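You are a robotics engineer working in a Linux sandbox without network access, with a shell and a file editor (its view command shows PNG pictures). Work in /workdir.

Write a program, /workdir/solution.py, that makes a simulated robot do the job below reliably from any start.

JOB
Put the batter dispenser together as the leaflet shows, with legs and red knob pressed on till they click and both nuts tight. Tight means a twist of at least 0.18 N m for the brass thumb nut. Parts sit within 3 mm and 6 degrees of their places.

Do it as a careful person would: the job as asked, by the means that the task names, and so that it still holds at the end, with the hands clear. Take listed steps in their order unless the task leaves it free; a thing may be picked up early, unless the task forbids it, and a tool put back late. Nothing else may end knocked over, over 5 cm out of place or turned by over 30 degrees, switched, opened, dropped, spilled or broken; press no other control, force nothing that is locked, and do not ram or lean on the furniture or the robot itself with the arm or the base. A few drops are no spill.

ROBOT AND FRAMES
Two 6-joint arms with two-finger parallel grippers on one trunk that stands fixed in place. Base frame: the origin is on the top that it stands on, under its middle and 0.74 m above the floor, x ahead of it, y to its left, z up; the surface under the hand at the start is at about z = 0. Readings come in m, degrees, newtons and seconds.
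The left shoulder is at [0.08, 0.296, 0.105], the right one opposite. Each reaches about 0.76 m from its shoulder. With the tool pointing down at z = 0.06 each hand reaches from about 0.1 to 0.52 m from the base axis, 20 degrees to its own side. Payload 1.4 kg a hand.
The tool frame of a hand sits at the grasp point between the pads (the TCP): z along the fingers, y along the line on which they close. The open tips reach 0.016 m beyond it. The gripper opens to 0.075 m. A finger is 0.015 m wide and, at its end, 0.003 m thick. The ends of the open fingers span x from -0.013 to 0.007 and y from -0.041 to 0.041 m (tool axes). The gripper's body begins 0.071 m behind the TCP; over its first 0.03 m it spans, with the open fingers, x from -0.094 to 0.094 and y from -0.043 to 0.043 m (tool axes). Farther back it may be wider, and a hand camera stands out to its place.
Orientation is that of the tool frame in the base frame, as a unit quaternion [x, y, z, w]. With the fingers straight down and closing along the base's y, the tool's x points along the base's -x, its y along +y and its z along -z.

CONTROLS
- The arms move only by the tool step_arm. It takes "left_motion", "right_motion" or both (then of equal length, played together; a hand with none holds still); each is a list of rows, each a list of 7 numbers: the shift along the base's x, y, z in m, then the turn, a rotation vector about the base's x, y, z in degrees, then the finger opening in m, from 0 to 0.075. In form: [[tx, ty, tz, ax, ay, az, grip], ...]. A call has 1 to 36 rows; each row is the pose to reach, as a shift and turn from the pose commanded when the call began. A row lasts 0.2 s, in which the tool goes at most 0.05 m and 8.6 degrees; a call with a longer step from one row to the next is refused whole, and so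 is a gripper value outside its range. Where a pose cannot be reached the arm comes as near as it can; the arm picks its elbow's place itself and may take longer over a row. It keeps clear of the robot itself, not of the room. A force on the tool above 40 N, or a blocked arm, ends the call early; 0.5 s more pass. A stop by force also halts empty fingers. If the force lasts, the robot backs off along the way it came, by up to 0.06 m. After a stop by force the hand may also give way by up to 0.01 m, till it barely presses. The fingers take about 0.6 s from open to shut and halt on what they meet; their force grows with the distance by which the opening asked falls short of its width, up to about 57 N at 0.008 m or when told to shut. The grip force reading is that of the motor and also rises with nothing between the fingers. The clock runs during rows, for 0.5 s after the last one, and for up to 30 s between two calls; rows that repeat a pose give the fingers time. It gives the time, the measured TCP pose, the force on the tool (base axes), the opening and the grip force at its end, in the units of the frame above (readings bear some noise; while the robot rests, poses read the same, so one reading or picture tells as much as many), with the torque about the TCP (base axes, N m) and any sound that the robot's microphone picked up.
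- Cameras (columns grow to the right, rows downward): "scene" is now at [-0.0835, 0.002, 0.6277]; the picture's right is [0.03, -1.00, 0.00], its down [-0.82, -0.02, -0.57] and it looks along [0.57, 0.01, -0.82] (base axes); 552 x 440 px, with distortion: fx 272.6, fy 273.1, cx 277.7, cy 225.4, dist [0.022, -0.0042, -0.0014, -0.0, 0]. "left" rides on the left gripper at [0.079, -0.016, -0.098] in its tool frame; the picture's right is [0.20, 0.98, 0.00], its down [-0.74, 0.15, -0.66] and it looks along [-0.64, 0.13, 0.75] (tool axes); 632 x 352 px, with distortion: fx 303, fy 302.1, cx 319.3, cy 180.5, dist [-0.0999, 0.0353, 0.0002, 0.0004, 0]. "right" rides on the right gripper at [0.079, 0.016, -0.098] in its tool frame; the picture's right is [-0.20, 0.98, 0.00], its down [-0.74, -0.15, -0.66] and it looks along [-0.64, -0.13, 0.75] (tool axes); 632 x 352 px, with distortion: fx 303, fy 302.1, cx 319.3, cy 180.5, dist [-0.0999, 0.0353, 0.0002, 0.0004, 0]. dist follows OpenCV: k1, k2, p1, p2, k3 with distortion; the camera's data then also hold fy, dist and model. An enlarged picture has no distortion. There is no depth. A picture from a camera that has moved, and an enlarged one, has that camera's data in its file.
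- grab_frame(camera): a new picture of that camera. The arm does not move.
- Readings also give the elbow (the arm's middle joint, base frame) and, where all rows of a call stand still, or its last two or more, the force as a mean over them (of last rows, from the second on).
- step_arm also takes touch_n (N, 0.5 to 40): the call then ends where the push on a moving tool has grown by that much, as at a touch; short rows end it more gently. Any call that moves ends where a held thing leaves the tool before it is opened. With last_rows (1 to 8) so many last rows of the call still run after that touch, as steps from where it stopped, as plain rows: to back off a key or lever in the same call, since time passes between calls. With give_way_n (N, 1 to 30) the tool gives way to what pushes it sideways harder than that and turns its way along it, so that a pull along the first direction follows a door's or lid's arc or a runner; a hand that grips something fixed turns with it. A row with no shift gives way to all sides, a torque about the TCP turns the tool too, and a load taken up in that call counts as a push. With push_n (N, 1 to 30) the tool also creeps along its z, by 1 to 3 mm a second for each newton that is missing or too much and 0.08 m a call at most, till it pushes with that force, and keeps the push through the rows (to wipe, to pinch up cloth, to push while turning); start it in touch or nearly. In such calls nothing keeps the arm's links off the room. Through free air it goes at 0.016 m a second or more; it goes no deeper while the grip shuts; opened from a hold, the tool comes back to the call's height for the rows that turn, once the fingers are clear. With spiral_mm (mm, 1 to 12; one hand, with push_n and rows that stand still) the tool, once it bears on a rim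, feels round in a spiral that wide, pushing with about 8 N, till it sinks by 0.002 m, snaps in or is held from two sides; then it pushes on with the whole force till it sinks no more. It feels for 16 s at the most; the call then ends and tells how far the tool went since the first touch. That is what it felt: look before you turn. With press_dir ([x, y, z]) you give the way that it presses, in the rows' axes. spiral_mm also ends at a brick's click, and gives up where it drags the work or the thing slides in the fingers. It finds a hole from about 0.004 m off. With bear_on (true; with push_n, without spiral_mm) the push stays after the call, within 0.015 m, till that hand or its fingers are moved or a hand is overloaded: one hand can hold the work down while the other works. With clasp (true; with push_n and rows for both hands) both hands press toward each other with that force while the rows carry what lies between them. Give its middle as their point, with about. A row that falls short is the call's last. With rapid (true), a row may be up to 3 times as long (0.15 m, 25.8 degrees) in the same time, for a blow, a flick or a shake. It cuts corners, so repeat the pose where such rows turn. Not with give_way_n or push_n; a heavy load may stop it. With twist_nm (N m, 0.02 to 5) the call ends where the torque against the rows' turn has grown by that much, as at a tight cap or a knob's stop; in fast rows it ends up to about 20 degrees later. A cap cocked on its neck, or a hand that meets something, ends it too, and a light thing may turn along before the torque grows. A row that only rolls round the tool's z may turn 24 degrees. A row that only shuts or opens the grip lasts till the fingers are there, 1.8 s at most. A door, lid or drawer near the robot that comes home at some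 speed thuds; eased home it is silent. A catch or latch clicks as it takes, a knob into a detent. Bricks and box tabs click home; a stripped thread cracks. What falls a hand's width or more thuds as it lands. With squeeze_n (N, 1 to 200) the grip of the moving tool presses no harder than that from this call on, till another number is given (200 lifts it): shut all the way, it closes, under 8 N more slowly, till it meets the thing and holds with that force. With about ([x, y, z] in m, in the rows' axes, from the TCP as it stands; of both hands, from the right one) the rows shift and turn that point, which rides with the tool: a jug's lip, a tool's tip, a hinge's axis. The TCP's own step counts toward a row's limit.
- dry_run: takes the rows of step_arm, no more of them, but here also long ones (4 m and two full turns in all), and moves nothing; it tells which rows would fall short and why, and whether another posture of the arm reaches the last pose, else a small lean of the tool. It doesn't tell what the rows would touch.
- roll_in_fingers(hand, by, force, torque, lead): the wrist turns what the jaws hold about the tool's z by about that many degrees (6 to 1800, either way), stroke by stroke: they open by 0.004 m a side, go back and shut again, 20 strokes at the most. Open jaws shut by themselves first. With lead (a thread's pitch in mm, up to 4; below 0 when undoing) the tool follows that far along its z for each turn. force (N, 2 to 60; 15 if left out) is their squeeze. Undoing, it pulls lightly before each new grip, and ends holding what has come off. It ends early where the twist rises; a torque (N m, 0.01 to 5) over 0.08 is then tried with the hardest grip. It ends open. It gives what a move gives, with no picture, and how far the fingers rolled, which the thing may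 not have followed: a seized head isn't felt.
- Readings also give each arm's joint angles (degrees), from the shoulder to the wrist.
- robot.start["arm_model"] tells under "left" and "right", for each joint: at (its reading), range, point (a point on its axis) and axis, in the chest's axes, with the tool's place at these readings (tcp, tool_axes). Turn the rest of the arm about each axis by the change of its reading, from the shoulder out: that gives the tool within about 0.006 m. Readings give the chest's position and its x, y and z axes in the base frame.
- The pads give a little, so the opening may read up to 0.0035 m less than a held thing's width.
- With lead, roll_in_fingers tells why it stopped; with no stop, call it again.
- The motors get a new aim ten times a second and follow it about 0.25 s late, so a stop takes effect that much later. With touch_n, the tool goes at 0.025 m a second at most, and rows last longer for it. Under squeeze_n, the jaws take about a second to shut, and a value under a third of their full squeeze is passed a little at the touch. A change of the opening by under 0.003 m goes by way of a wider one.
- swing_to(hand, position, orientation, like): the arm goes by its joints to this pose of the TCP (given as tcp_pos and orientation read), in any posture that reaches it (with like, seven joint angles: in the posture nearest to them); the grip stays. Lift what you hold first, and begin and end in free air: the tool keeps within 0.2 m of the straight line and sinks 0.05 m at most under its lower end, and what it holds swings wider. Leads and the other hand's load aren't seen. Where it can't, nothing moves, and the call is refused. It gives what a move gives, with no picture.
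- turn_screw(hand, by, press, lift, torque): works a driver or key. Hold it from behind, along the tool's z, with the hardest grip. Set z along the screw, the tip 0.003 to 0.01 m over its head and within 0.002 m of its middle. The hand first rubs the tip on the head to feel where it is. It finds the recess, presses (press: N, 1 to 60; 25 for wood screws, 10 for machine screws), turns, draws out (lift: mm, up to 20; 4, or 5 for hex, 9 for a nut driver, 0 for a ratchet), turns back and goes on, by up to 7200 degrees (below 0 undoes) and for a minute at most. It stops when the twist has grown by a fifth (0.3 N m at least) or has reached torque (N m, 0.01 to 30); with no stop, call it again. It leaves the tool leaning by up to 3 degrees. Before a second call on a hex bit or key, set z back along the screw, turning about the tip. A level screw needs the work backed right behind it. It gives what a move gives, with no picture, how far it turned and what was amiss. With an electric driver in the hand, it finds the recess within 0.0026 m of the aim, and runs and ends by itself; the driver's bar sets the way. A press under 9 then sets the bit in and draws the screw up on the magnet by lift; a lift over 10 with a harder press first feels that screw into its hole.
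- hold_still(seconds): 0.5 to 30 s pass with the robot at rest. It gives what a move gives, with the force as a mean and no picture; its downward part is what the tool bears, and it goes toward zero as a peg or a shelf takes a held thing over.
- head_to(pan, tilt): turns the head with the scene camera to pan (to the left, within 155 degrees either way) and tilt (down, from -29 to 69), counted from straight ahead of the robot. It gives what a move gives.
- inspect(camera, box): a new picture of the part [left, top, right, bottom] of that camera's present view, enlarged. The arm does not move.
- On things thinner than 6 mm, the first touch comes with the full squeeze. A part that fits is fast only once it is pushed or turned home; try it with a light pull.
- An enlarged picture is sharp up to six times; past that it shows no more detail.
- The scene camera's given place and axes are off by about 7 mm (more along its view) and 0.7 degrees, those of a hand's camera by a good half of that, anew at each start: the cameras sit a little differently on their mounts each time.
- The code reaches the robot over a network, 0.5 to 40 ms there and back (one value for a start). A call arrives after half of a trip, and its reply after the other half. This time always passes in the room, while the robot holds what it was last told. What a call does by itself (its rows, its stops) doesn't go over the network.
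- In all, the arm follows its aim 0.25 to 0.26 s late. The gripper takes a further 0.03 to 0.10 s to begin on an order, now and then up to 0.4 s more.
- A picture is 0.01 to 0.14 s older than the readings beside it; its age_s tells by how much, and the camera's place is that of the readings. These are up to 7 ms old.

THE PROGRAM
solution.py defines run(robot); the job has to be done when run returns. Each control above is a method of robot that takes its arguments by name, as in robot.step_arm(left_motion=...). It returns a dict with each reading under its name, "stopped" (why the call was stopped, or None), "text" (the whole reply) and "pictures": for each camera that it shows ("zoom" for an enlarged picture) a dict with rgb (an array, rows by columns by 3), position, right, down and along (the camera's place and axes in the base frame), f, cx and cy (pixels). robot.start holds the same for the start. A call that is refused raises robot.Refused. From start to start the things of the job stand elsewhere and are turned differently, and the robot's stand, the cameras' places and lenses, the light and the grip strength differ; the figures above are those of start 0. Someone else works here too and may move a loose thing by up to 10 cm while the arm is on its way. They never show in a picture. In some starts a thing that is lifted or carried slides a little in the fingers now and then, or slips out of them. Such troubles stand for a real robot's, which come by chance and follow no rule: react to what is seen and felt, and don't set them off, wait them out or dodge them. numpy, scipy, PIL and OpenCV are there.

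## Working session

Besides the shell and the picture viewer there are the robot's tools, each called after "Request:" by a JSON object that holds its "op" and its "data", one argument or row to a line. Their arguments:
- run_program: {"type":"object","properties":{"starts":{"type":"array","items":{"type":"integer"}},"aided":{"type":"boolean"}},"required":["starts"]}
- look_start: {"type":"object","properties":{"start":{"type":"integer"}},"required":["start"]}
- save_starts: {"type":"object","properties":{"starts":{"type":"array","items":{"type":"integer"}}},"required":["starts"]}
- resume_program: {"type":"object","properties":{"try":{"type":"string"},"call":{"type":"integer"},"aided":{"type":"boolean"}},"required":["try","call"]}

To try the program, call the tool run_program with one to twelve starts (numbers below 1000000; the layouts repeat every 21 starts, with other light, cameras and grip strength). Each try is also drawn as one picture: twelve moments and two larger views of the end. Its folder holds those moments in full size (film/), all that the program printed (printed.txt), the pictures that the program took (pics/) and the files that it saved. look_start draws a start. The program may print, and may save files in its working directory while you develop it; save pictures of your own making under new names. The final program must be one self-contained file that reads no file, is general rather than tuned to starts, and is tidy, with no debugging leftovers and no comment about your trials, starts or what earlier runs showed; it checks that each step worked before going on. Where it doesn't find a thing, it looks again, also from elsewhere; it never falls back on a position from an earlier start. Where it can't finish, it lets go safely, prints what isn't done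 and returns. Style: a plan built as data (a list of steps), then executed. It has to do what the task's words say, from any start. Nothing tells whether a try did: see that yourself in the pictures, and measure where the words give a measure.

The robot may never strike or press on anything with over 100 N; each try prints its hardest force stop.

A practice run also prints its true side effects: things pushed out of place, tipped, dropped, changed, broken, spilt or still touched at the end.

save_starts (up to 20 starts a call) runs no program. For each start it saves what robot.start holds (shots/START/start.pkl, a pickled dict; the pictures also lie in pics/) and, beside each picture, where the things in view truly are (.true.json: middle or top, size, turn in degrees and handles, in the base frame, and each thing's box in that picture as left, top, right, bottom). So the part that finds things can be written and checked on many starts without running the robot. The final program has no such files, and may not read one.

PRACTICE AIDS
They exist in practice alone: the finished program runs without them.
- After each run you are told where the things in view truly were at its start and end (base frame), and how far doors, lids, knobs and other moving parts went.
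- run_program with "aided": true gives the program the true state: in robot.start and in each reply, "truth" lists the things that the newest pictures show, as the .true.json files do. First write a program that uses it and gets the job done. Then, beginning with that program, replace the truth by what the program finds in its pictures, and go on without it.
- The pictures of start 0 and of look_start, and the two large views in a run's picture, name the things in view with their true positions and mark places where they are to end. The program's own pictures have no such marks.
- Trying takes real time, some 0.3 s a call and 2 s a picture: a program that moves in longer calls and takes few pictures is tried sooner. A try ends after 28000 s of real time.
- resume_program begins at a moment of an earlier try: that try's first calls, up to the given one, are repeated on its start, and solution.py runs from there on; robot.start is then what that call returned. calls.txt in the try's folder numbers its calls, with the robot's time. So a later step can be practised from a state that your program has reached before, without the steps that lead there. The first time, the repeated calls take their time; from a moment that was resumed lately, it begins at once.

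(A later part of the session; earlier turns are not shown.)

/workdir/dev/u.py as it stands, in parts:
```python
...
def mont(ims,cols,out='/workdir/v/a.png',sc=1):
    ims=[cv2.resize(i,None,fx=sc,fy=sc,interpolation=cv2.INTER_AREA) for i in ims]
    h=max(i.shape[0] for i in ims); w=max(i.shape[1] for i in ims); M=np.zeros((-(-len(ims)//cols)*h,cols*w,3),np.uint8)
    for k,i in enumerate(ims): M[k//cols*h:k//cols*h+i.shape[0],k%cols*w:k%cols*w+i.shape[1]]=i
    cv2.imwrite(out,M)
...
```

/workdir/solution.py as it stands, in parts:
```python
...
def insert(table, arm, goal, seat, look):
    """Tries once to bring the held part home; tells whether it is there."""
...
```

Request:
{"op": "run_program", "data": {
  "starts": [166,167,168,169,170,171,172,173,174,175,176,177],
  "aided": false
}}

```text
start 166: the program ran to its end; ended at 1851 s after 971 calls; force stops 0; side effects: none; picture: runs/052_start166/film.png
truly, at the start (base frame, m): dispenser base middle [0.388, 0.137, 0.012], turned 177.0 degrees; drip cup middle [0.228, 0.366, 0.018], turned -147.0 degrees; carrier ring middle [0.143, 0.141, 0.014], turned 90.0 degrees; batter funnel middle [0.455, -0.188, 0.07], turned -74.0 degrees; valve plunger middle [0.424, 0.326, 0.078], turned -80.0 degrees; guide bar middle [0.546, 0.128, 0.005], turned 73.0 degrees; dispenser leg middle [0.4, 0.468, 0.075], turned -80.0 degrees; dispenser leg middle [0.408, 0.421, 0.075], turned -80.0 degrees; dispenser leg middle [0.416, 0.373, 0.075], turned -80.0 degrees; brass thumb nut middle [0.053, -0.116, 0.007], turned 167.0 degrees; brass thumb nut middle [0.189, -0.129, 0.007], turned -117.0 degrees; red plunger knob middle [0.117, -0.149, 0.013], turned 161.0 degrees; funnel rest middle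 [0.442, -0.146, 0.038], turned -64.0 degrees; drying block middle [0.412, 0.397, 0.011], turned -80.0 degrees; dispenser leaflet middle [0.616, 0.446, 0.133], turned -92.0 degrees
truly, at the end (base frame, m): dispenser base middle [0.388, 0.137, 0.012], turned 177.0 degrees; drip cup middle [0.389, 0.146, 0.028], turned 141.0 degrees; carrier ring middle [0.388, 0.137, 0.144], turned 178.0 degrees; batter funnel middle [0.344, 0.148, 0.137], turned 179.0 degrees; valve plunger middle [0.389, 0.147, 0.146], turned -74.0 degrees; guide bar middle [0.389, 0.146, 0.187], turned 88.0 degrees; dispenser leg middle [0.453, 0.174, 0.077], turned -72.0 degrees; dispenser leg middle [0.386, 0.077, 0.077], turned -113.0 degrees; dispenser leg middle [0.327, 0.179, 0.077], turned -111.0 degrees; brass thumb nut middle [0.387, 0.086, 0.199], turned -80.0 degrees; brass thumb nut middle [0.39, 0.208, 0.199], turned -34.0 degrees; red plunger knob middle [0.389, 0.147, 0.223], turned -120.0 degrees
The dispenser is assembled.

start 167: the program ran to its end; ended at 2112 s after 1140 calls; force stops 0; side effects: none; picture: runs/052_start167/film.png
truly, at the start (base frame, m): dispenser base middle [0.298, 0.247, 0.012], turned -86.0 degrees; drip cup middle [0.23, 0.627, 0.018], turned -133.0 degrees; carrier ring middle [0.067, 0.452, 0.014], turned 77.0 degrees; batter funnel middle [0.44, -0.009, 0.07], turned -119.0 degrees; valve plunger middle [0.427, 0.479, 0.078], turned -65.0 degrees; guide bar middle [0.18, 0.035, 0.005], turned -80.0 degrees; dispenser leg middle [0.366, 0.61, 0.075], turned -65.0 degrees; dispenser leg middle [0.387, 0.566, 0.075], turned -65.0 degrees; dispenser leg middle [0.407, 0.523, 0.075], turned -65.0 degrees; brass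 thumb nut middle [0.085, -0.106, 0.007], turned 97.0 degrees; brass thumb nut middle [0.241, -0.075, 0.007], turned -40.0 degrees; red plunger knob middle [0.16, -0.145, 0.013], turned 18.0 degrees; drying block middle [0.397, 0.544, 0.011], turned -65.0 degrees; funnel rest middle [0.462, 0.029, 0.038], turned -109.0 degrees; dispenser leaflet middle [0.579, 0.55, 0.133], turned -90.0 degrees
truly, at the end (base frame, m): dispenser base middle [0.298, 0.247, 0.012], turned -85.0 degrees; drip cup middle [0.289, 0.246, 0.028], turned 152.0 degrees; carrier ring middle [0.298, 0.246, 0.144], turned -85.0 degrees; batter funnel middle [0.291, 0.201, 0.137], turned -86.0 degrees; valve plunger middle [0.288, 0.246, 0.146], turned -74.0 degrees; guide bar middle [0.288, 0.245, 0.187], turned 4.0 degrees; dispenser leg middle [0.358, 0.252, 0.077], turned -114.0 degrees; dispenser leg middle [0.263, 0.181, 0.077], turned -135.0 degrees; dispenser leg middle [0.253, 0.307, 0.077], turned -75.0 degrees; brass thumb nut middle [0.227, 0.241, 0.199], turned 168.0 degrees; brass thumb nut middle [0.349, 0.25, 0.199], turned 9.0 degrees; red plunger knob middle [0.288, 0.246, 0.223], turned 149.0 degrees
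set nut 1 on its stud: stopped in row 8 (left hand): the held thing left the tool; the commanded pose is now the measured one
The dispenser is assembled.

start 168: the program ran to its end; ended at 1833 s after 939 calls; force stops 0; side effects: none; picture: runs/052_start168/film.png
truly, at the start (base frame, m): dispenser base middle [0.255, -0.029, 0.012], turned -108.0 degrees; drip cup middle [0.282, 0.394, 0.018], turned 159.0 degrees; carrier ring middle [0.257, 0.241, 0.014], turned -72.0 degrees; batter funnel middle [0.52, -0.265, 0.07], turned -127.0 degrees; valve plunger middle [0.435, 0.16, 0.078], turned -81.0 degrees; guide bar middle [0.354, -0.339, 0.005], turned -79.0 degrees; dispenser leg middle [0.412, 0.302, 0.075], turned -81.0 degrees; dispenser leg middle [0.424, 0.249, 0.075], turned -81.0 degrees; dispenser leg middle [0.427, 0.207, 0.075], turned -81.0 degrees; brass thumb nut middle [0.086, -0.142, 0.007], turned 37.0 degrees; brass thumb nut middle [0.274, -0.259, 0.007], turned 61.0 degrees; red plunger knob middle [0.426, -0.09, 0.013], turned 143.0 degrees; drying block middle [0.423, 0.231, 0.011], turned -81.0 degrees; funnel rest middle [0.547, -0.229, 0.038], turned -117.0 degrees; dispenser leaflet middle [0.614, 0.341, 0.133], turned -93.0 degrees
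truly, at the end (base frame, m): dispenser base middle [0.255, -0.029, 0.012], turned -107.0 degrees; drip cup middle [0.245, -0.026, 0.028], turned 81.0 degrees; carrier ring middle [0.253, -0.03, 0.144], turned -108.0 degrees; batter funnel middle [0.231, -0.07, 0.137], turned -107.0 degrees; valve plunger middle [0.244, -0.028, 0.146], turned -96.0 degrees; guide bar middle [0.244, -0.028, 0.187], turned -17.0 degrees; dispenser leg middle [0.312, -0.047, 0.077], turned -88.0 degrees; dispenser leg middle [0.198, -0.077, 0.077], turned -104.0 degrees; dispenser leg middle [0.236, 0.044, 0.077], turned -117.0 degrees; brass thumb nut middle [0.303, -0.045, 0.199], turned 66.0 degrees; brass thumb nut middle [0.186, -0.009, 0.199], turned -33.0 degrees; red plunger knob middle [0.244, -0.028, 0.223], turned 166.0 degrees
lay the ring on the legs: the ring is not where it was
set nut 1 on its stud: stopped in row 10 (right hand): the held thing left the tool; the commanded pose is now the measured one
set nut 1 on its stud: that is a nut on its head
The dispenser is assembled.

start 169: the program ran to its end; ended at 1800 s after 951 calls; force stops 0; side effects: none; picture: runs/052_start169/film.png
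truly, at the start (base frame, m): dispenser base middle [0.432, 0.051, 0.012], turned -91.0 degrees; drip cup middle [0.332, 0.498, 0.018], turned 8.0 degrees; carrier ring middle [0.262, 0.302, 0.014], turned -78.0 degrees; batter funnel middle [0.497, -0.238, 0.07], turned -118.0 degrees; valve plunger middle [0.43, 0.247, 0.078], turned -103.0 degrees; guide bar middle [0.189, 0.08, 0.005], turned 112.0 degrees; dispenser leg middle [0.463, 0.387, 0.075], turned -103.0 degrees; dispenser leg middle [0.452, 0.34, 0.075], turned -103.0 degrees; dispenser leg middle [0.441, 0.293, 0.075], turned -103.0 degrees; brass thumb nut middle [0.233, -0.055, 0.007], turned 86.0 degrees; brass thumb nut middle [0.278, -0.036, 0.007], turned 91.0 degrees; funnel rest middle [0.518, -0.199, 0.038], turned -108.0 degrees; drying block middle [0.447, 0.317, 0.011], turned -103.0 degrees; dispenser leaflet middle [0.616, 0.366, 0.133], turned -91.0 degrees
truly, at the end (base frame, m): dispenser base middle [0.432, 0.051, 0.012], turned -91.0 degrees; drip cup middle [0.421, 0.05, 0.028], turned -63.0 degrees; carrier ring middle [0.431, 0.05, 0.144], turned -91.0 degrees; batter funnel middle [0.42, 0.006, 0.137], turned -90.0 degrees; valve plunger middle [0.421, 0.051, 0.146], turned -104.0 degrees; guide bar middle [0.42, 0.051, 0.187], turned -180.0 degrees; dispenser leg middle [0.391, -0.011, 0.077], turned -61.0 degrees; dispenser leg middle [0.394, 0.115, 0.077], turned -71.0 degrees; brass thumb nut middle [0.482, 0.05, 0.199], turned 83.0 degrees; brass thumb nut middle [0.36, 0.051, 0.199], turned 98.0 degrees; red plunger knob middle [0.421, 0.051, 0.223], turned 167.0 degrees
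press on the knob: the knob is not where it was
The dispenser is assembled.

start 170: the program ran to its end; ended at 1943 s after 1021 calls; force stops 0; side effects: none; picture: runs/052_start170/film.png
truly, at the start (base frame, m): dispenser base middle [0.349, 0.239, 0.012], turned 86.0 degrees; drip cup middle [0.174, 0.226, 0.018], turned -167.0 degrees; carrier ring middle [0.148, 0.488, 0.014], turned 59.0 degrees; batter funnel middle [0.37, -0.055, 0.07], turned -100.0 degrees; valve plunger middle [0.352, 0.446, 0.078], turned -114.0 degrees; guide bar middle [0.146, 0.04, 0.005], turned 26.0 degrees; dispenser leg middle [0.411, 0.578, 0.075], turned -114.0 degrees; dispenser leg middle [0.391, 0.534, 0.075], turned -114.0 degrees; dispenser leg middle [0.371, 0.49, 0.075], turned -114.0 degrees; brass thumb nut middle [0.274, -0.21, 0.007], turned 55.0 degrees; brass thumb nut middle [0.219, -0.094, 0.007], turned 177.0 degrees; red plunger knob middle [0.287, 0.104, 0.013], turned 122.0 degrees; drying block middle [0.381, 0.512, 0.011], turned -114.0 degrees; funnel rest middle [0.377, -0.012, 0.038], turned -90.0 degrees; dispenser leaflet middle [0.57, 0.552, 0.133], turned -88.0 degrees
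truly, at the end (base frame, m): dispenser base middle [0.349, 0.239, 0.012], turned 86.0 degrees; drip cup middle [0.359, 0.239, 0.028], turned -92.0 degrees; carrier ring middle [0.35, 0.24, 0.144], turned 86.0 degrees; batter funnel middle [0.363, 0.282, 0.137], turned 86.0 degrees; valve plunger middle [0.361, 0.237, 0.146], turned -129.0 degrees; guide bar middle [0.361, 0.238, 0.187], turned -4.0 degrees; dispenser leg middle [0.383, 0.172, 0.077], turned -33.0 degrees; dispenser leg middle [0.393, 0.299, 0.077], turned -45.0 degrees; dispenser leg middle [0.289, 0.243, 0.077], turned -155.0 degrees; brass thumb nut middle [0.421, 0.233, 0.199], turned 56.0 degrees; brass thumb nut middle [0.299, 0.242, 0.198], turned -99.0 degrees; red plunger knob middle [0.361, 0.237, 0.223], turned 97.0 degrees
lay the bar over plunger and studs: stopped in row 10 (left hand): the held thing left the tool; the commanded pose is now the measured one
The dispenser is assembled.

start 171: the program ran to its end; ended at 1947 s after 982 calls; force stops 0; side effects: none; picture: runs/052_start171/film.png
truly, at the start (base frame, m): dispenser base middle [0.417, -0.23, 0.012], turned -166.0 degrees; drip cup middle [0.35, 0.188, 0.018], turned 168.0 degrees; carrier ring middle [0.195, -0.032, 0.014], turned -104.0 degrees; batter funnel middle [0.434, -0.483, 0.07], turned -113.0 degrees; valve plunger middle [0.436, -0.029, 0.078], turned -95.0 degrees; guide bar middle [0.181, -0.27, 0.005], turned 44.0 degrees; dispenser leg middle [0.449, 0.115, 0.075], turned -95.0 degrees; dispenser leg middle [0.445, 0.067, 0.075], turned -95.0 degrees; dispenser leg middle [0.441, 0.019, 0.075], turned -95.0 degrees; brass thumb nut middle [0.155, -0.498, 0.007],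 turned -57.0 degrees; red plunger knob middle [0.282, -0.652, 0.013], turned -77.0 degrees; funnel rest middle [0.452, -0.442, 0.038], turned -103.0 degrees; drying block middle [0.443, 0.043, 0.011], turned -95.0 degrees; dispenser leaflet middle [0.631, 0.136, 0.133], turned -90.0 degrees
truly, at the end (base frame, m): dispenser base middle [0.417, -0.23, 0.012], turned -166.0 degrees; drip cup middle [0.414, -0.22, 0.028], turned 79.0 degrees; carrier ring middle [0.415, -0.229, 0.144], turned -166.0 degrees; batter funnel middle [0.371, -0.231, 0.137], turned -165.0 degrees; valve plunger middle [0.414, -0.219, 0.146], turned -85.0 degrees; guide bar middle [0.413, -0.219, 0.187], turned -75.0 degrees; dispenser leg middle [0.469, -0.176, 0.077], turned -136.0 degrees; dispenser leg middle [0.431, -0.288, 0.077], turned -126.0 degrees; dispenser leg middle [0.346, -0.206, 0.077], turned -126.0 degrees; brass thumb nut middle [0.398, -0.161, 0.199], turned 76.0 degrees; brass thumb nut middle [0.429, -0.278, 0.199], turned -119.0 degrees; red plunger knob middle [0.414, -0.219, 0.223], turned 50.0 degrees
set the cup into its seat: the cup is not where it was
set nut 2 on its stud: right hand out of reach, approached as far as the arm can
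set nut 2 on its stud: right hand out of reach, approached as far as the arm can
The dispenser is assembled.

start 172: the program ran to its end; ended at 1712 s after 884 calls; force stops 0; side effects: none; picture: runs/052_start172/film.png
truly, at the start (base frame, m): dispenser base middle [0.261, 0.156, 0.012], turned 83.0 degrees; drip cup middle [0.395, 0.565, 0.018], turned -6.0 degrees; carrier ring middle [0.259, 0.409, 0.014], turned 125.0 degrees; batter funnel middle [0.511, -0.198, 0.07], turned -95.0 degrees; valve plunger middle [0.449, 0.19, 0.078], turned -93.0 degrees; guide bar middle [0.486, 0.084, 0.005], turned -1.0 degrees; dispenser leg middle [0.457, 0.334, 0.075], turned -93.0 degrees; dispenser leg middle [0.454, 0.286, 0.075], turned -93.0 degrees; dispenser leg middle [0.452, 0.238, 0.075], turned -93.0 degrees; brass thumb nut middle [0.342, -0.361, 0.007], turned 160.0 degrees; brass thumb nut middle [0.363, -0.208, 0.007], turned -167.0 degrees; red plunger knob middle [0.287, -0.206, 0.013], turned -169.0 degrees; funnel rest middle [0.515, -0.154, 0.038], turned -85.0 degrees; drying block middle [0.453, 0.262, 0.011], turned -93.0 degrees; dispenser leaflet middle [0.626, 0.458, 0.133], turned -89.0 degrees
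truly, at the end (base frame, m): dispenser base middle [0.261, 0.156, 0.012], turned 83.0 degrees; drip cup middle [0.271, 0.154, 0.028], turned -85.0 degrees; carrier ring middle [0.262, 0.157, 0.144], turned 82.0 degrees; batter funnel middle [0.276, 0.199, 0.137], turned 82.0 degrees; valve plunger middle [0.27, 0.154, 0.146], turned -64.0 degrees; guide bar middle [0.269, 0.154, 0.187], turned -8.0 degrees; dispenser leg middle [0.292, 0.087, 0.077], turned -49.0 degrees; dispenser leg middle [0.308, 0.213, 0.077], turned -28.0 degrees; dispenser leg middle [0.201, 0.163, 0.077], turned -8.0 degrees; brass thumb nut middle [0.33, 0.146, 0.199], turned 157.0 degrees; brass thumb nut middle [0.209, 0.163, 0.199], turned 127.0 degrees; red plunger knob middle [0.27, 0.154, 0.223], turned -137.0 degrees
The dispenser is assembled.

start 173: the program ran to its end; ended at 1631 s after 886 calls; force stops 0; side effects: none; picture: runs/052_start173/film.png
truly, at the start (base frame, m): dispenser base middle [0.176, 0.089, 0.012], turned 176.0 degrees; drip cup middle [0.301, 0.467, 0.018], turned -141.0 degrees; carrier ring middle [0.228, 0.306, 0.014], turned -48.0 degrees; batter funnel middle [0.545, -0.136, 0.07], turned -98.0 degrees; valve plunger middle [0.442, 0.287, 0.078], turned -96.0 degrees; guide bar middle [0.407, 0.125, 0.005], turned 68.0 degrees; dispenser leg middle [0.457, 0.43, 0.075], turned -96.0 degrees; dispenser leg middle [0.452, 0.382, 0.075], turned -96.0 degrees; dispenser leg middle [0.447, 0.335, 0.075], turned -96.0 degrees; brass thumb nut middle [0.43, -0.233, 0.007], turned -79.0 degrees; brass thumb nut middle [0.266, -0.085, 0.007], turned -109.0 degrees; red plunger knob middle [0.127, -0.147, 0.013], turned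 -137.0 degrees; funnel rest middle [0.552, -0.092, 0.038], turned -88.0 degrees; drying block middle [0.45, 0.359, 0.011], turned -96.0 degrees; dispenser leaflet middle [0.625, 0.415, 0.133], turned -90.0 degrees
truly, at the end (base frame, m): dispenser base middle [0.176, 0.089, 0.012], turned 176.0 degrees; drip cup middle [0.176, 0.099, 0.028], turned 134.0 degrees; carrier ring middle [0.175, 0.09, 0.144], turned 176.0 degrees; batter funnel middle [0.133, 0.102, 0.137], turned 177.0 degrees; valve plunger middle [0.178, 0.1, 0.146], turned -134.0 degrees; guide bar middle [0.178, 0.1, 0.187], turned 88.0 degrees; dispenser leg middle [0.172, 0.03, 0.077], turned 175.0 degrees; dispenser leg middle [0.116, 0.134, 0.077], turned -83.0 degrees; brass thumb nut middle [0.18, 0.161, 0.199], turned -66.0 degrees; brass thumb nut middle [0.175, 0.039, 0.199], turned -164.0 degrees; red plunger knob middle [0.178, 0.1, 0.223], turned -62.0 degrees
The dispenser is assembled.

start 174: the program ran to its end; ended at 1840 s after 974 calls; force stops 0; side effects: none; picture: runs/052_start174/film.png
truly, at the start (base frame, m): dispenser base middle [0.4, 0.085, 0.012], turned -97.0 degrees; drip cup middle [0.334, 0.517, 0.018], turned -77.0 degrees; carrier ring middle [0.219, 0.34, 0.014], turned -84.0 degrees; batter funnel middle [0.476, -0.147, 0.07], turned -96.0 degrees; valve plunger middle [0.383, 0.233, 0.078], turned -112.0 degrees; guide bar middle [0.089, -0.152, 0.005], turned -51.0 degrees; dispenser leg middle [0.438, 0.366, 0.075], turned -112.0 degrees; dispenser leg middle [0.419, 0.322, 0.075], turned -112.0 degrees; dispenser leg middle [0.401, 0.277, 0.075], turned -112.0 degrees; brass thumb nut middle [0.178, 0.062, 0.007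], turned -26.0 degrees; brass thumb nut middle [0.161, -0.04, 0.007], turned -160.0 degrees; red plunger knob middle [0.286, -0.254, 0.013], turned -52.0 degrees; drying block middle [0.41, 0.3, 0.011], turned -112.0 degrees; funnel rest middle [0.481, -0.102, 0.038], turned -86.0 degrees; dispenser leaflet middle [0.6, 0.457, 0.133], turned -87.0 degrees
truly, at the end (base frame, m): dispenser base middle [0.4, 0.085, 0.012], turned -97.0 degrees; drip cup middle [0.39, 0.086, 0.028], turned -155.0 degrees; carrier ring middle [0.399, 0.083, 0.144], turned -97.0 degrees; batter funnel middle [0.385, 0.04, 0.137], turned -96.0 degrees; valve plunger middle [0.39, 0.084, 0.146], turned -108.0 degrees; guide bar middle [0.391, 0.084, 0.187], turned 174.0 degrees; dispenser leg middle [0.46, 0.077, 0.077], turned -116.0 degrees; dispenser leg middle [0.353, 0.026, 0.077], turned -67.0 degrees; dispenser leg middle [0.368, 0.152, 0.077], turned -46.0 degrees; brass thumb nut middle [0.45, 0.078, 0.199], turned -56.0 degrees; brass thumb nut middle [0.329, 0.09, 0.199], turned -139.0 degrees; red plunger knob middle [0.39, 0.084, 0.223], turned -20.0 degrees
lay the bar over plunger and studs: the bar has to be gripped anew
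The dispenser is assembled.

start 175: the program ran to its end; ended at 1906 s after 1046 calls; force stops 0; side effects: none; picture: runs/052_start175/film.png
truly, at the start (base frame, m): dispenser base middle [0.523, 0.082, 0.012], turned -90.0 degrees; drip cup middle [0.297, 0.515, 0.018], turned 17.0 degrees; carrier ring middle [0.207, 0.369, 0.014], turned 93.0 degrees; batter funnel middle [0.398, -0.23, 0.07], turned -91.0 degrees; valve plunger middle [0.373, 0.21, 0.078], turned -92.0 degrees; guide bar middle [0.227, 0.21, 0.005], turned -169.0 degrees; dispenser leg middle [0.379, 0.354, 0.075], turned -92.0 degrees; dispenser leg middle [0.377, 0.306, 0.075], turned -92.0 degrees; dispenser leg middle [0.375, 0.258, 0.075], turned -92.0 degrees; brass thumb nut middle [0.309, -0.059, 0.007], turned -95.0 degrees; brass thumb nut middle [0.138, 0.105, 0.007], turned -144.0 degrees; red plunger knob middle [0.32, 0.122, 0.013], turned 137.0 degrees; drying block middle [0.376, 0.282, 0.011], turned -92.0 degrees; funnel rest middle [0.399, -0.185, 0.038], turned -81.0 degrees; dispenser leaflet middle [0.548, 0.45, 0.133], turned -85.0 degrees
truly, at the end (base frame, m): dispenser base middle [0.523, 0.082, 0.012], turned -90.0 degrees; drip cup middle [0.513, 0.081, 0.028], turned -73.0 degrees; carrier ring middle [0.523, 0.081, 0.144], turned -90.0 degrees; batter funnel middle [0.514, 0.036, 0.137], turned -89.0 degrees; valve plunger middle [0.514, 0.08, 0.146], turned -148.0 degrees; guide bar middle [0.514, 0.08, 0.187], turned -179.0 degrees; dispenser leg middle [0.583, 0.082, 0.077], turned -80.0 degrees; dispenser leg middle [0.483, 0.019, 0.077], turned -131.0 degrees; dispenser leg middle [0.484, 0.146, 0.077], turned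 -39.0 degrees; brass thumb nut middle [0.452, 0.08, 0.199], turned -57.0 degrees; brass thumb nut middle [0.574, 0.081, 0.199], turned -69.0 degrees; red plunger knob middle [0.514, 0.08, 0.223], turned -152.0 degrees
The dispenser is assembled.

start 176: the program ran to its end; ended at 1668 s after 874 calls; force stops 0; side effects: none; picture: runs/052_start176/film.png
truly, at the start (base frame, m): dispenser base middle [0.331, 0.138, 0.012], turned -100.0 degrees; drip cup middle [0.377, 0.538, 0.018], turned 27.0 degrees; carrier ring middle [0.161, 0.465, 0.014], turned 64.0 degrees; batter funnel middle [0.43, -0.143, 0.07], turned -89.0 degrees; valve plunger middle [0.401, 0.295, 0.078], turned -88.0 degrees; guide bar middle [0.121, -0.086, 0.005], turned 60.0 degrees; dispenser leg middle [0.395, 0.439, 0.075], turned -88.0 degrees; dispenser leg middle [0.397, 0.391, 0.075], turned -88.0 degrees; dispenser leg middle [0.399, 0.343, 0.075], turned -88.0 degrees; brass thumb nut middle [0.322, -0.196, 0.007], turned 115.0 degrees; brass thumb nut middle [0.252, -0.077, 0.007], turned 50.0 degrees; red plunger knob middle [0.107, 0.143, 0.013], turned -6.0 degrees; funnel rest middle [0.429, -0.099, 0.038], turned -79.0 degrees; drying block middle [0.398, 0.367, 0.011], turned -88.0 degrees; dispenser leaflet middle [0.552, 0.44, 0.133], turned -92.0 degrees
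truly, at the end (base frame, m): dispenser base middle [0.331, 0.138, 0.012], turned -100.0 degrees; drip cup middle [0.322, 0.138, 0.028], turned -53.0 degrees; carrier ring middle [0.33, 0.137, 0.144], turned -100.0 degrees; batter funnel middle [0.314, 0.095, 0.137], turned -100.0 degrees; valve plunger middle [0.321, 0.139, 0.146], turned -89.0 degrees; guide bar middle [0.321, 0.138, 0.187], turned 171.0 degrees; dispenser leg middle [0.39, 0.127, 0.077], turned -99.0 degrees; dispenser leg middle [0.281, 0.082, 0.077], turned -60.0 degrees; dispenser leg middle [0.303, 0.207, 0.077], turned -39.0 degrees; brass thumb nut middle [0.381, 0.128, 0.199], turned 114.0 degrees; brass thumb nut middle [0.261, 0.149, 0.199], turned -3.0 degrees; red plunger knob middle [0.321, 0.139, 0.223], turned -56.0 degrees
The dispenser is assembled.

start 177: the program ran to its end; ended at 1779 s after 927 calls; force stops 0; side effects: none; picture: runs/052_start177/film.png
truly, at the start (base frame, m): dispenser base middle [0.196, -0.023, 0.012], turned 95.0 degrees; drip cup middle [0.233, 0.399, 0.018], turned 50.0 degrees; carrier ring middle [0.223, 0.232, 0.014], turned 68.0 degrees; batter funnel middle [0.549, -0.277, 0.07], turned -127.0 degrees; valve plunger middle [0.473, 0.153, 0.078], turned -82.0 degrees; guide bar middle [0.33, -0.254, 0.005], turned -74.0 degrees; dispenser leg middle [0.453, 0.296, 0.075], turned -82.0 degrees; dispenser leg middle [0.459, 0.248, 0.075], turned -82.0 degrees; dispenser leg middle [0.466, 0.2, 0.075], turned -82.0 degrees; brass thumb nut middle [0.346, -0.079, 0.007], turned -3.0 degrees; red plunger knob middle [0.326, 0.028, 0.013], turned 38.0 degrees; drying block middle [0.463, 0.224, 0.011], turned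 -82.0 degrees; funnel rest middle [0.576, -0.242, 0.038], turned -117.0 degrees; dispenser leaflet middle [0.623, 0.29, 0.133], turned -88.0 degrees
truly, at the end (base frame, m): dispenser base middle [0.196, -0.023, 0.012], turned 95.0 degrees; drip cup middle [0.207, -0.023, 0.028], turned -65.0 degrees; carrier ring middle [0.197, -0.022, 0.144], turned 96.0 degrees; batter funnel middle [0.203, 0.021, 0.137], turned 95.0 degrees; valve plunger middle [0.207, -0.023, 0.146], turned -95.0 degrees; guide bar middle [0.207, -0.023, 0.187], turned 5.0 degrees; dispenser leg middle [0.242, -0.083, 0.077], turned -134.0 degrees; dispenser leg middle [0.136, -0.029, 0.077], turned 176.0 degrees; dispenser leg middle [0.23, 0.044, 0.077], turned -164.0 degrees; brass thumb nut middle [0.146, -0.029, 0.199], turned -2.0 degrees; brass thumb nut middle [0.267, -0.018, 0.198], turned 16.0 degrees; red plunger knob middle [0.207, -0.023, 0.223], turned 83.0 degrees
The dispenser is assembled.
```

```bash
cd /workdir; cat > v/t52.txt <<'E'
166|388 137 177|453 174 386 77 327 179|388 137 178|179|389 147|389 146|387 86 390 208
167|298 247 -85|358 252 263 181 253 307|298 246 -85|-86|288 246|288 245|227 241 349 250
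168|255 -29 -107|312 -47 198 -77 236 44|253 -30 -108|-107|244 -28|244 -28|303 -45 186 -9
169|432 51 -91|391 -11 394 115|431 50 -91|-90|421 51|420 51|482 50 360 51
170|349 239 86|383 172 393 299 289 243|350 240 86|86|361 237|361 238|421 233 299 242
171|417 -230 -166|469 -176 431 -288 346 -206|415 -229 -166|-165|414 -219|413 -219|398 -161 429 -278
172|261 156 83|292 87 308 213 201 163|262 157 82|82|270 154|269 154|330 146 209 163
173|176 89 176|172 30 116 134|175 90 176|177|178 100|178 100|180 161 175 39
174|400 85 -97|460 77 353 26 368 152|399 83 -97|-96|390 84|391 84|450 78 329 90
175|523 82 -90|583 82 483 19 484 146|523 81 -90|-89|514 80|514 80|452 80 574 81
176|331 138 -100|390 127 281 82 303 207|330 137 -100|-100|321 139|321 138|381 128 261 149
177|196 -23 95|242 -83 136 -29 230 44|197 -22 96|95|207 -23|207 -23|146 -29 267 -18
E
python3 tools/tol.py v/t52.txt | sed 's/ring.*| funnel/funnel/'; cmp solution.py final_v4.py && cmp solution.py runs/052_start177/solution.py && echo same; grep -n -E "open\(|pickle|truth|sys\.|^import|^from" solution.py; python3 - <<'E'
import sys,glob; sys.path.insert(0,'dev')
from u import *
ims=[]
for s in range(166,178):
    im=cv2.imread(sorted(glob.glob(f'runs/052_start{s}/film/11_*'))[0]); h,w=im.shape[:2]
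    im=im[int(.08*h):int(.8*h),int(.12*w):int(.88*w)]; im=cv2.resize(im,(460,int(460*im.shape[0]/im.shape[1])),interpolation=cv2.INTER_AREA)
    cv2.putText(im,str(s),(5,30),0,.8,(0,255,255),2); ims.append(im)
mont(ims,4)
E
```

```text
166 funnel ( 0.2 -0.0) yaw  1.0  1.4 | plunger (-0.3 -0.1) bar (-0.3  0.9) | nuts (-0.9 -0.0) ( 1.3 -0.0) worst 1.3
167 funnel ( 0.8  0.1) yaw -0.4 -0.6 | plunger ( 0.3  0.2) bar ( 1.3  0.1) | nuts ( 1.3  0.3) ( 0.4 -0.0) worst 1.3
168 funnel ( 1.5 -0.4) yaw  0.4  0.5 | plunger ( 2.6 -0.5) bar ( 2.6 -0.5) | nuts ( 1.1 -0.1) ( 1.9 -0.6) worst 2.6
169 funnel ( 0.8 -1.0) yaw  0.8  1.3 | plunger ( 0.3 -1.0) bar ( 0.3 -2.0) | nuts (-0.0 -1.0) ( 1.7 -1.0) worst 2.1
170 funnel (-0.3 -1.3) yaw  0.1  0.4 | plunger (-0.7 -2.4) bar ( 0.3 -2.3) | nuts (-0.4 -1.2) (-0.1 -1.5) worst 2.5
171 funnel ( 0.9 -0.7) yaw  1.1  1.3 | plunger ( 0.3 -1.0) bar ( 1.2 -1.3) | nuts (-0.3 -1.2) ( 2.1 -0.2) worst 2.1
172 funnel ( 0.3  1.2) yaw -0.7 -0.7 | plunger (-0.2  0.6) bar (-0.3  1.6) | nuts ( 1.0  1.3) (-0.5  1.1) worst 1.7
173 funnel (-0.5 -0.5) yaw  1.9  1.2 | plunger (-1.0 -0.5) bar (-1.0 -0.5) | nuts (-2.5 -0.5) ( 1.5 -0.5) worst 2.5
174 funnel ( 1.7 -0.4) yaw  1.2  0.8 | plunger ( 1.6  0.1) bar ( 1.5  1.1) | nuts ( 0.4 -0.6) ( 2.9 -0.2) worst 2.9
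175 funnel ( 1.8 -0.0) yaw  0.8  1.3 | plunger ( 2.3  1.0) bar ( 2.3  1.0) | nuts ( 0.9 -0.0) ( 2.6 -0.0) worst 2.6
176 funnel ( 0.9  0.0) yaw  0.1  0.0 | plunger ( 0.4 -0.0) bar ( 1.4  0.1) | nuts ( 0.8 -0.0) ( 1.0  0.1) worst 1.4
177 funnel (-1.3 -0.2) yaw -0.1 -0.3 | plunger (-0.8 -0.7) bar (-0.8 -0.7) | nuts (-1.1 -0.4) (-1.4  0.1) worst 1.4
same
8:import copy
9:from collections import Counter, namedtuple
10:from contextlib import contextmanager, suppress
11:from functools import lru_cache
12:from itertools import product
14:import cv2
15:import numpy as np
16:from scipy.linalg import block_diag
17:from scipy.sparse.csgraph import dijkstra
18:from scipy.spatial import ConvexHull
19:from scipy.spatial.transform import Rotation
```

View /workdir/v/a.png

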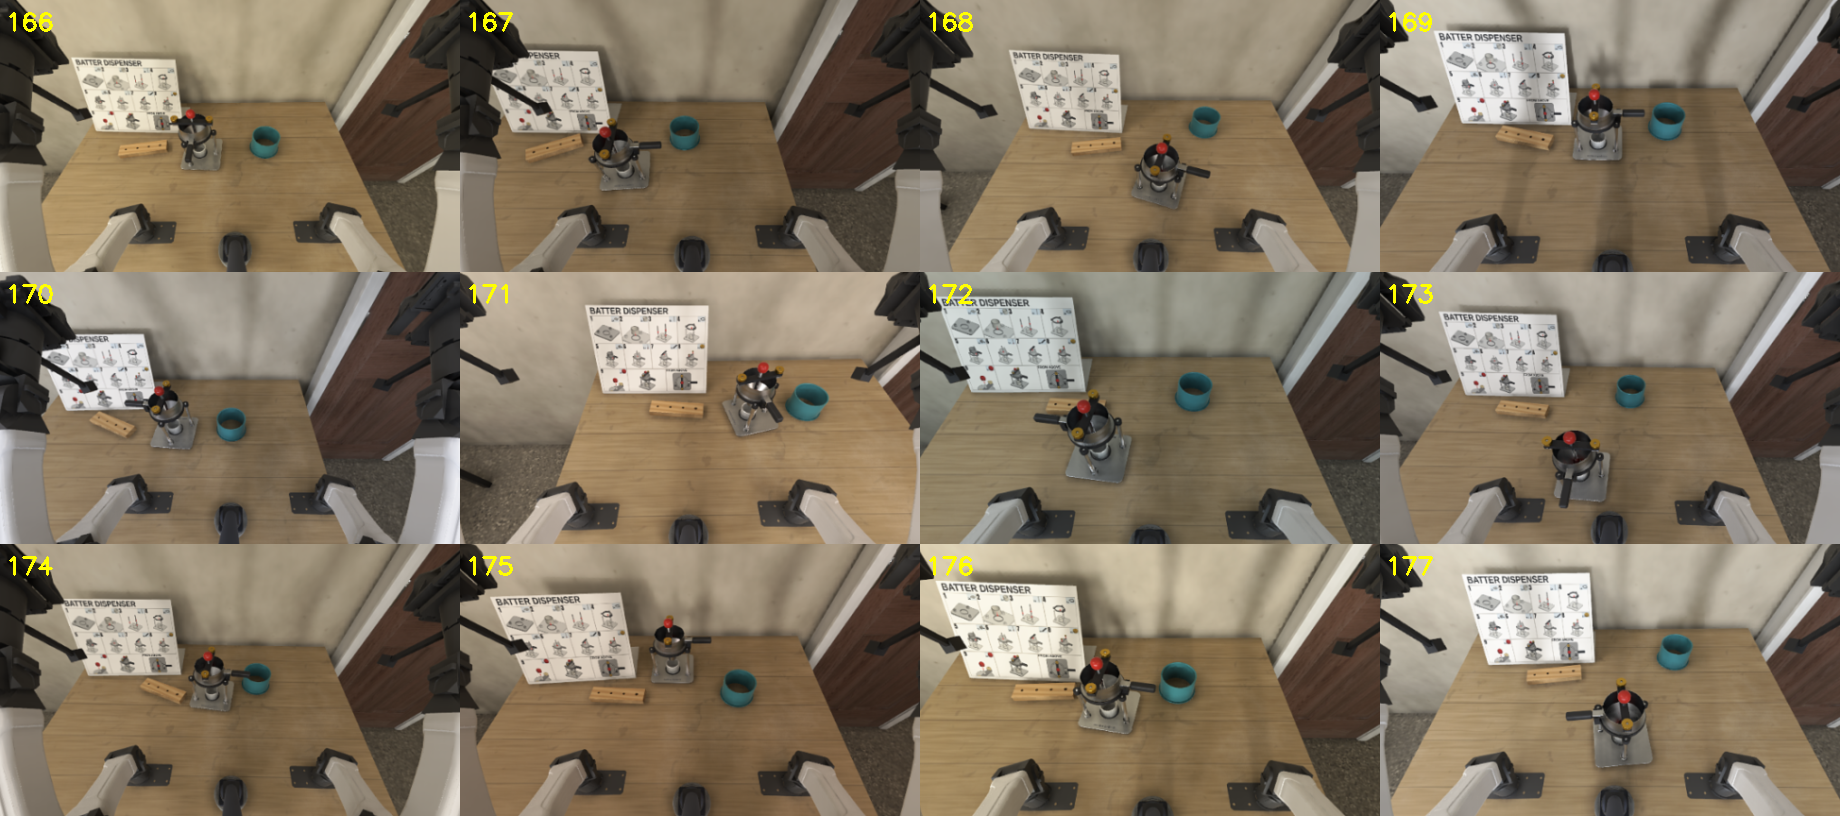

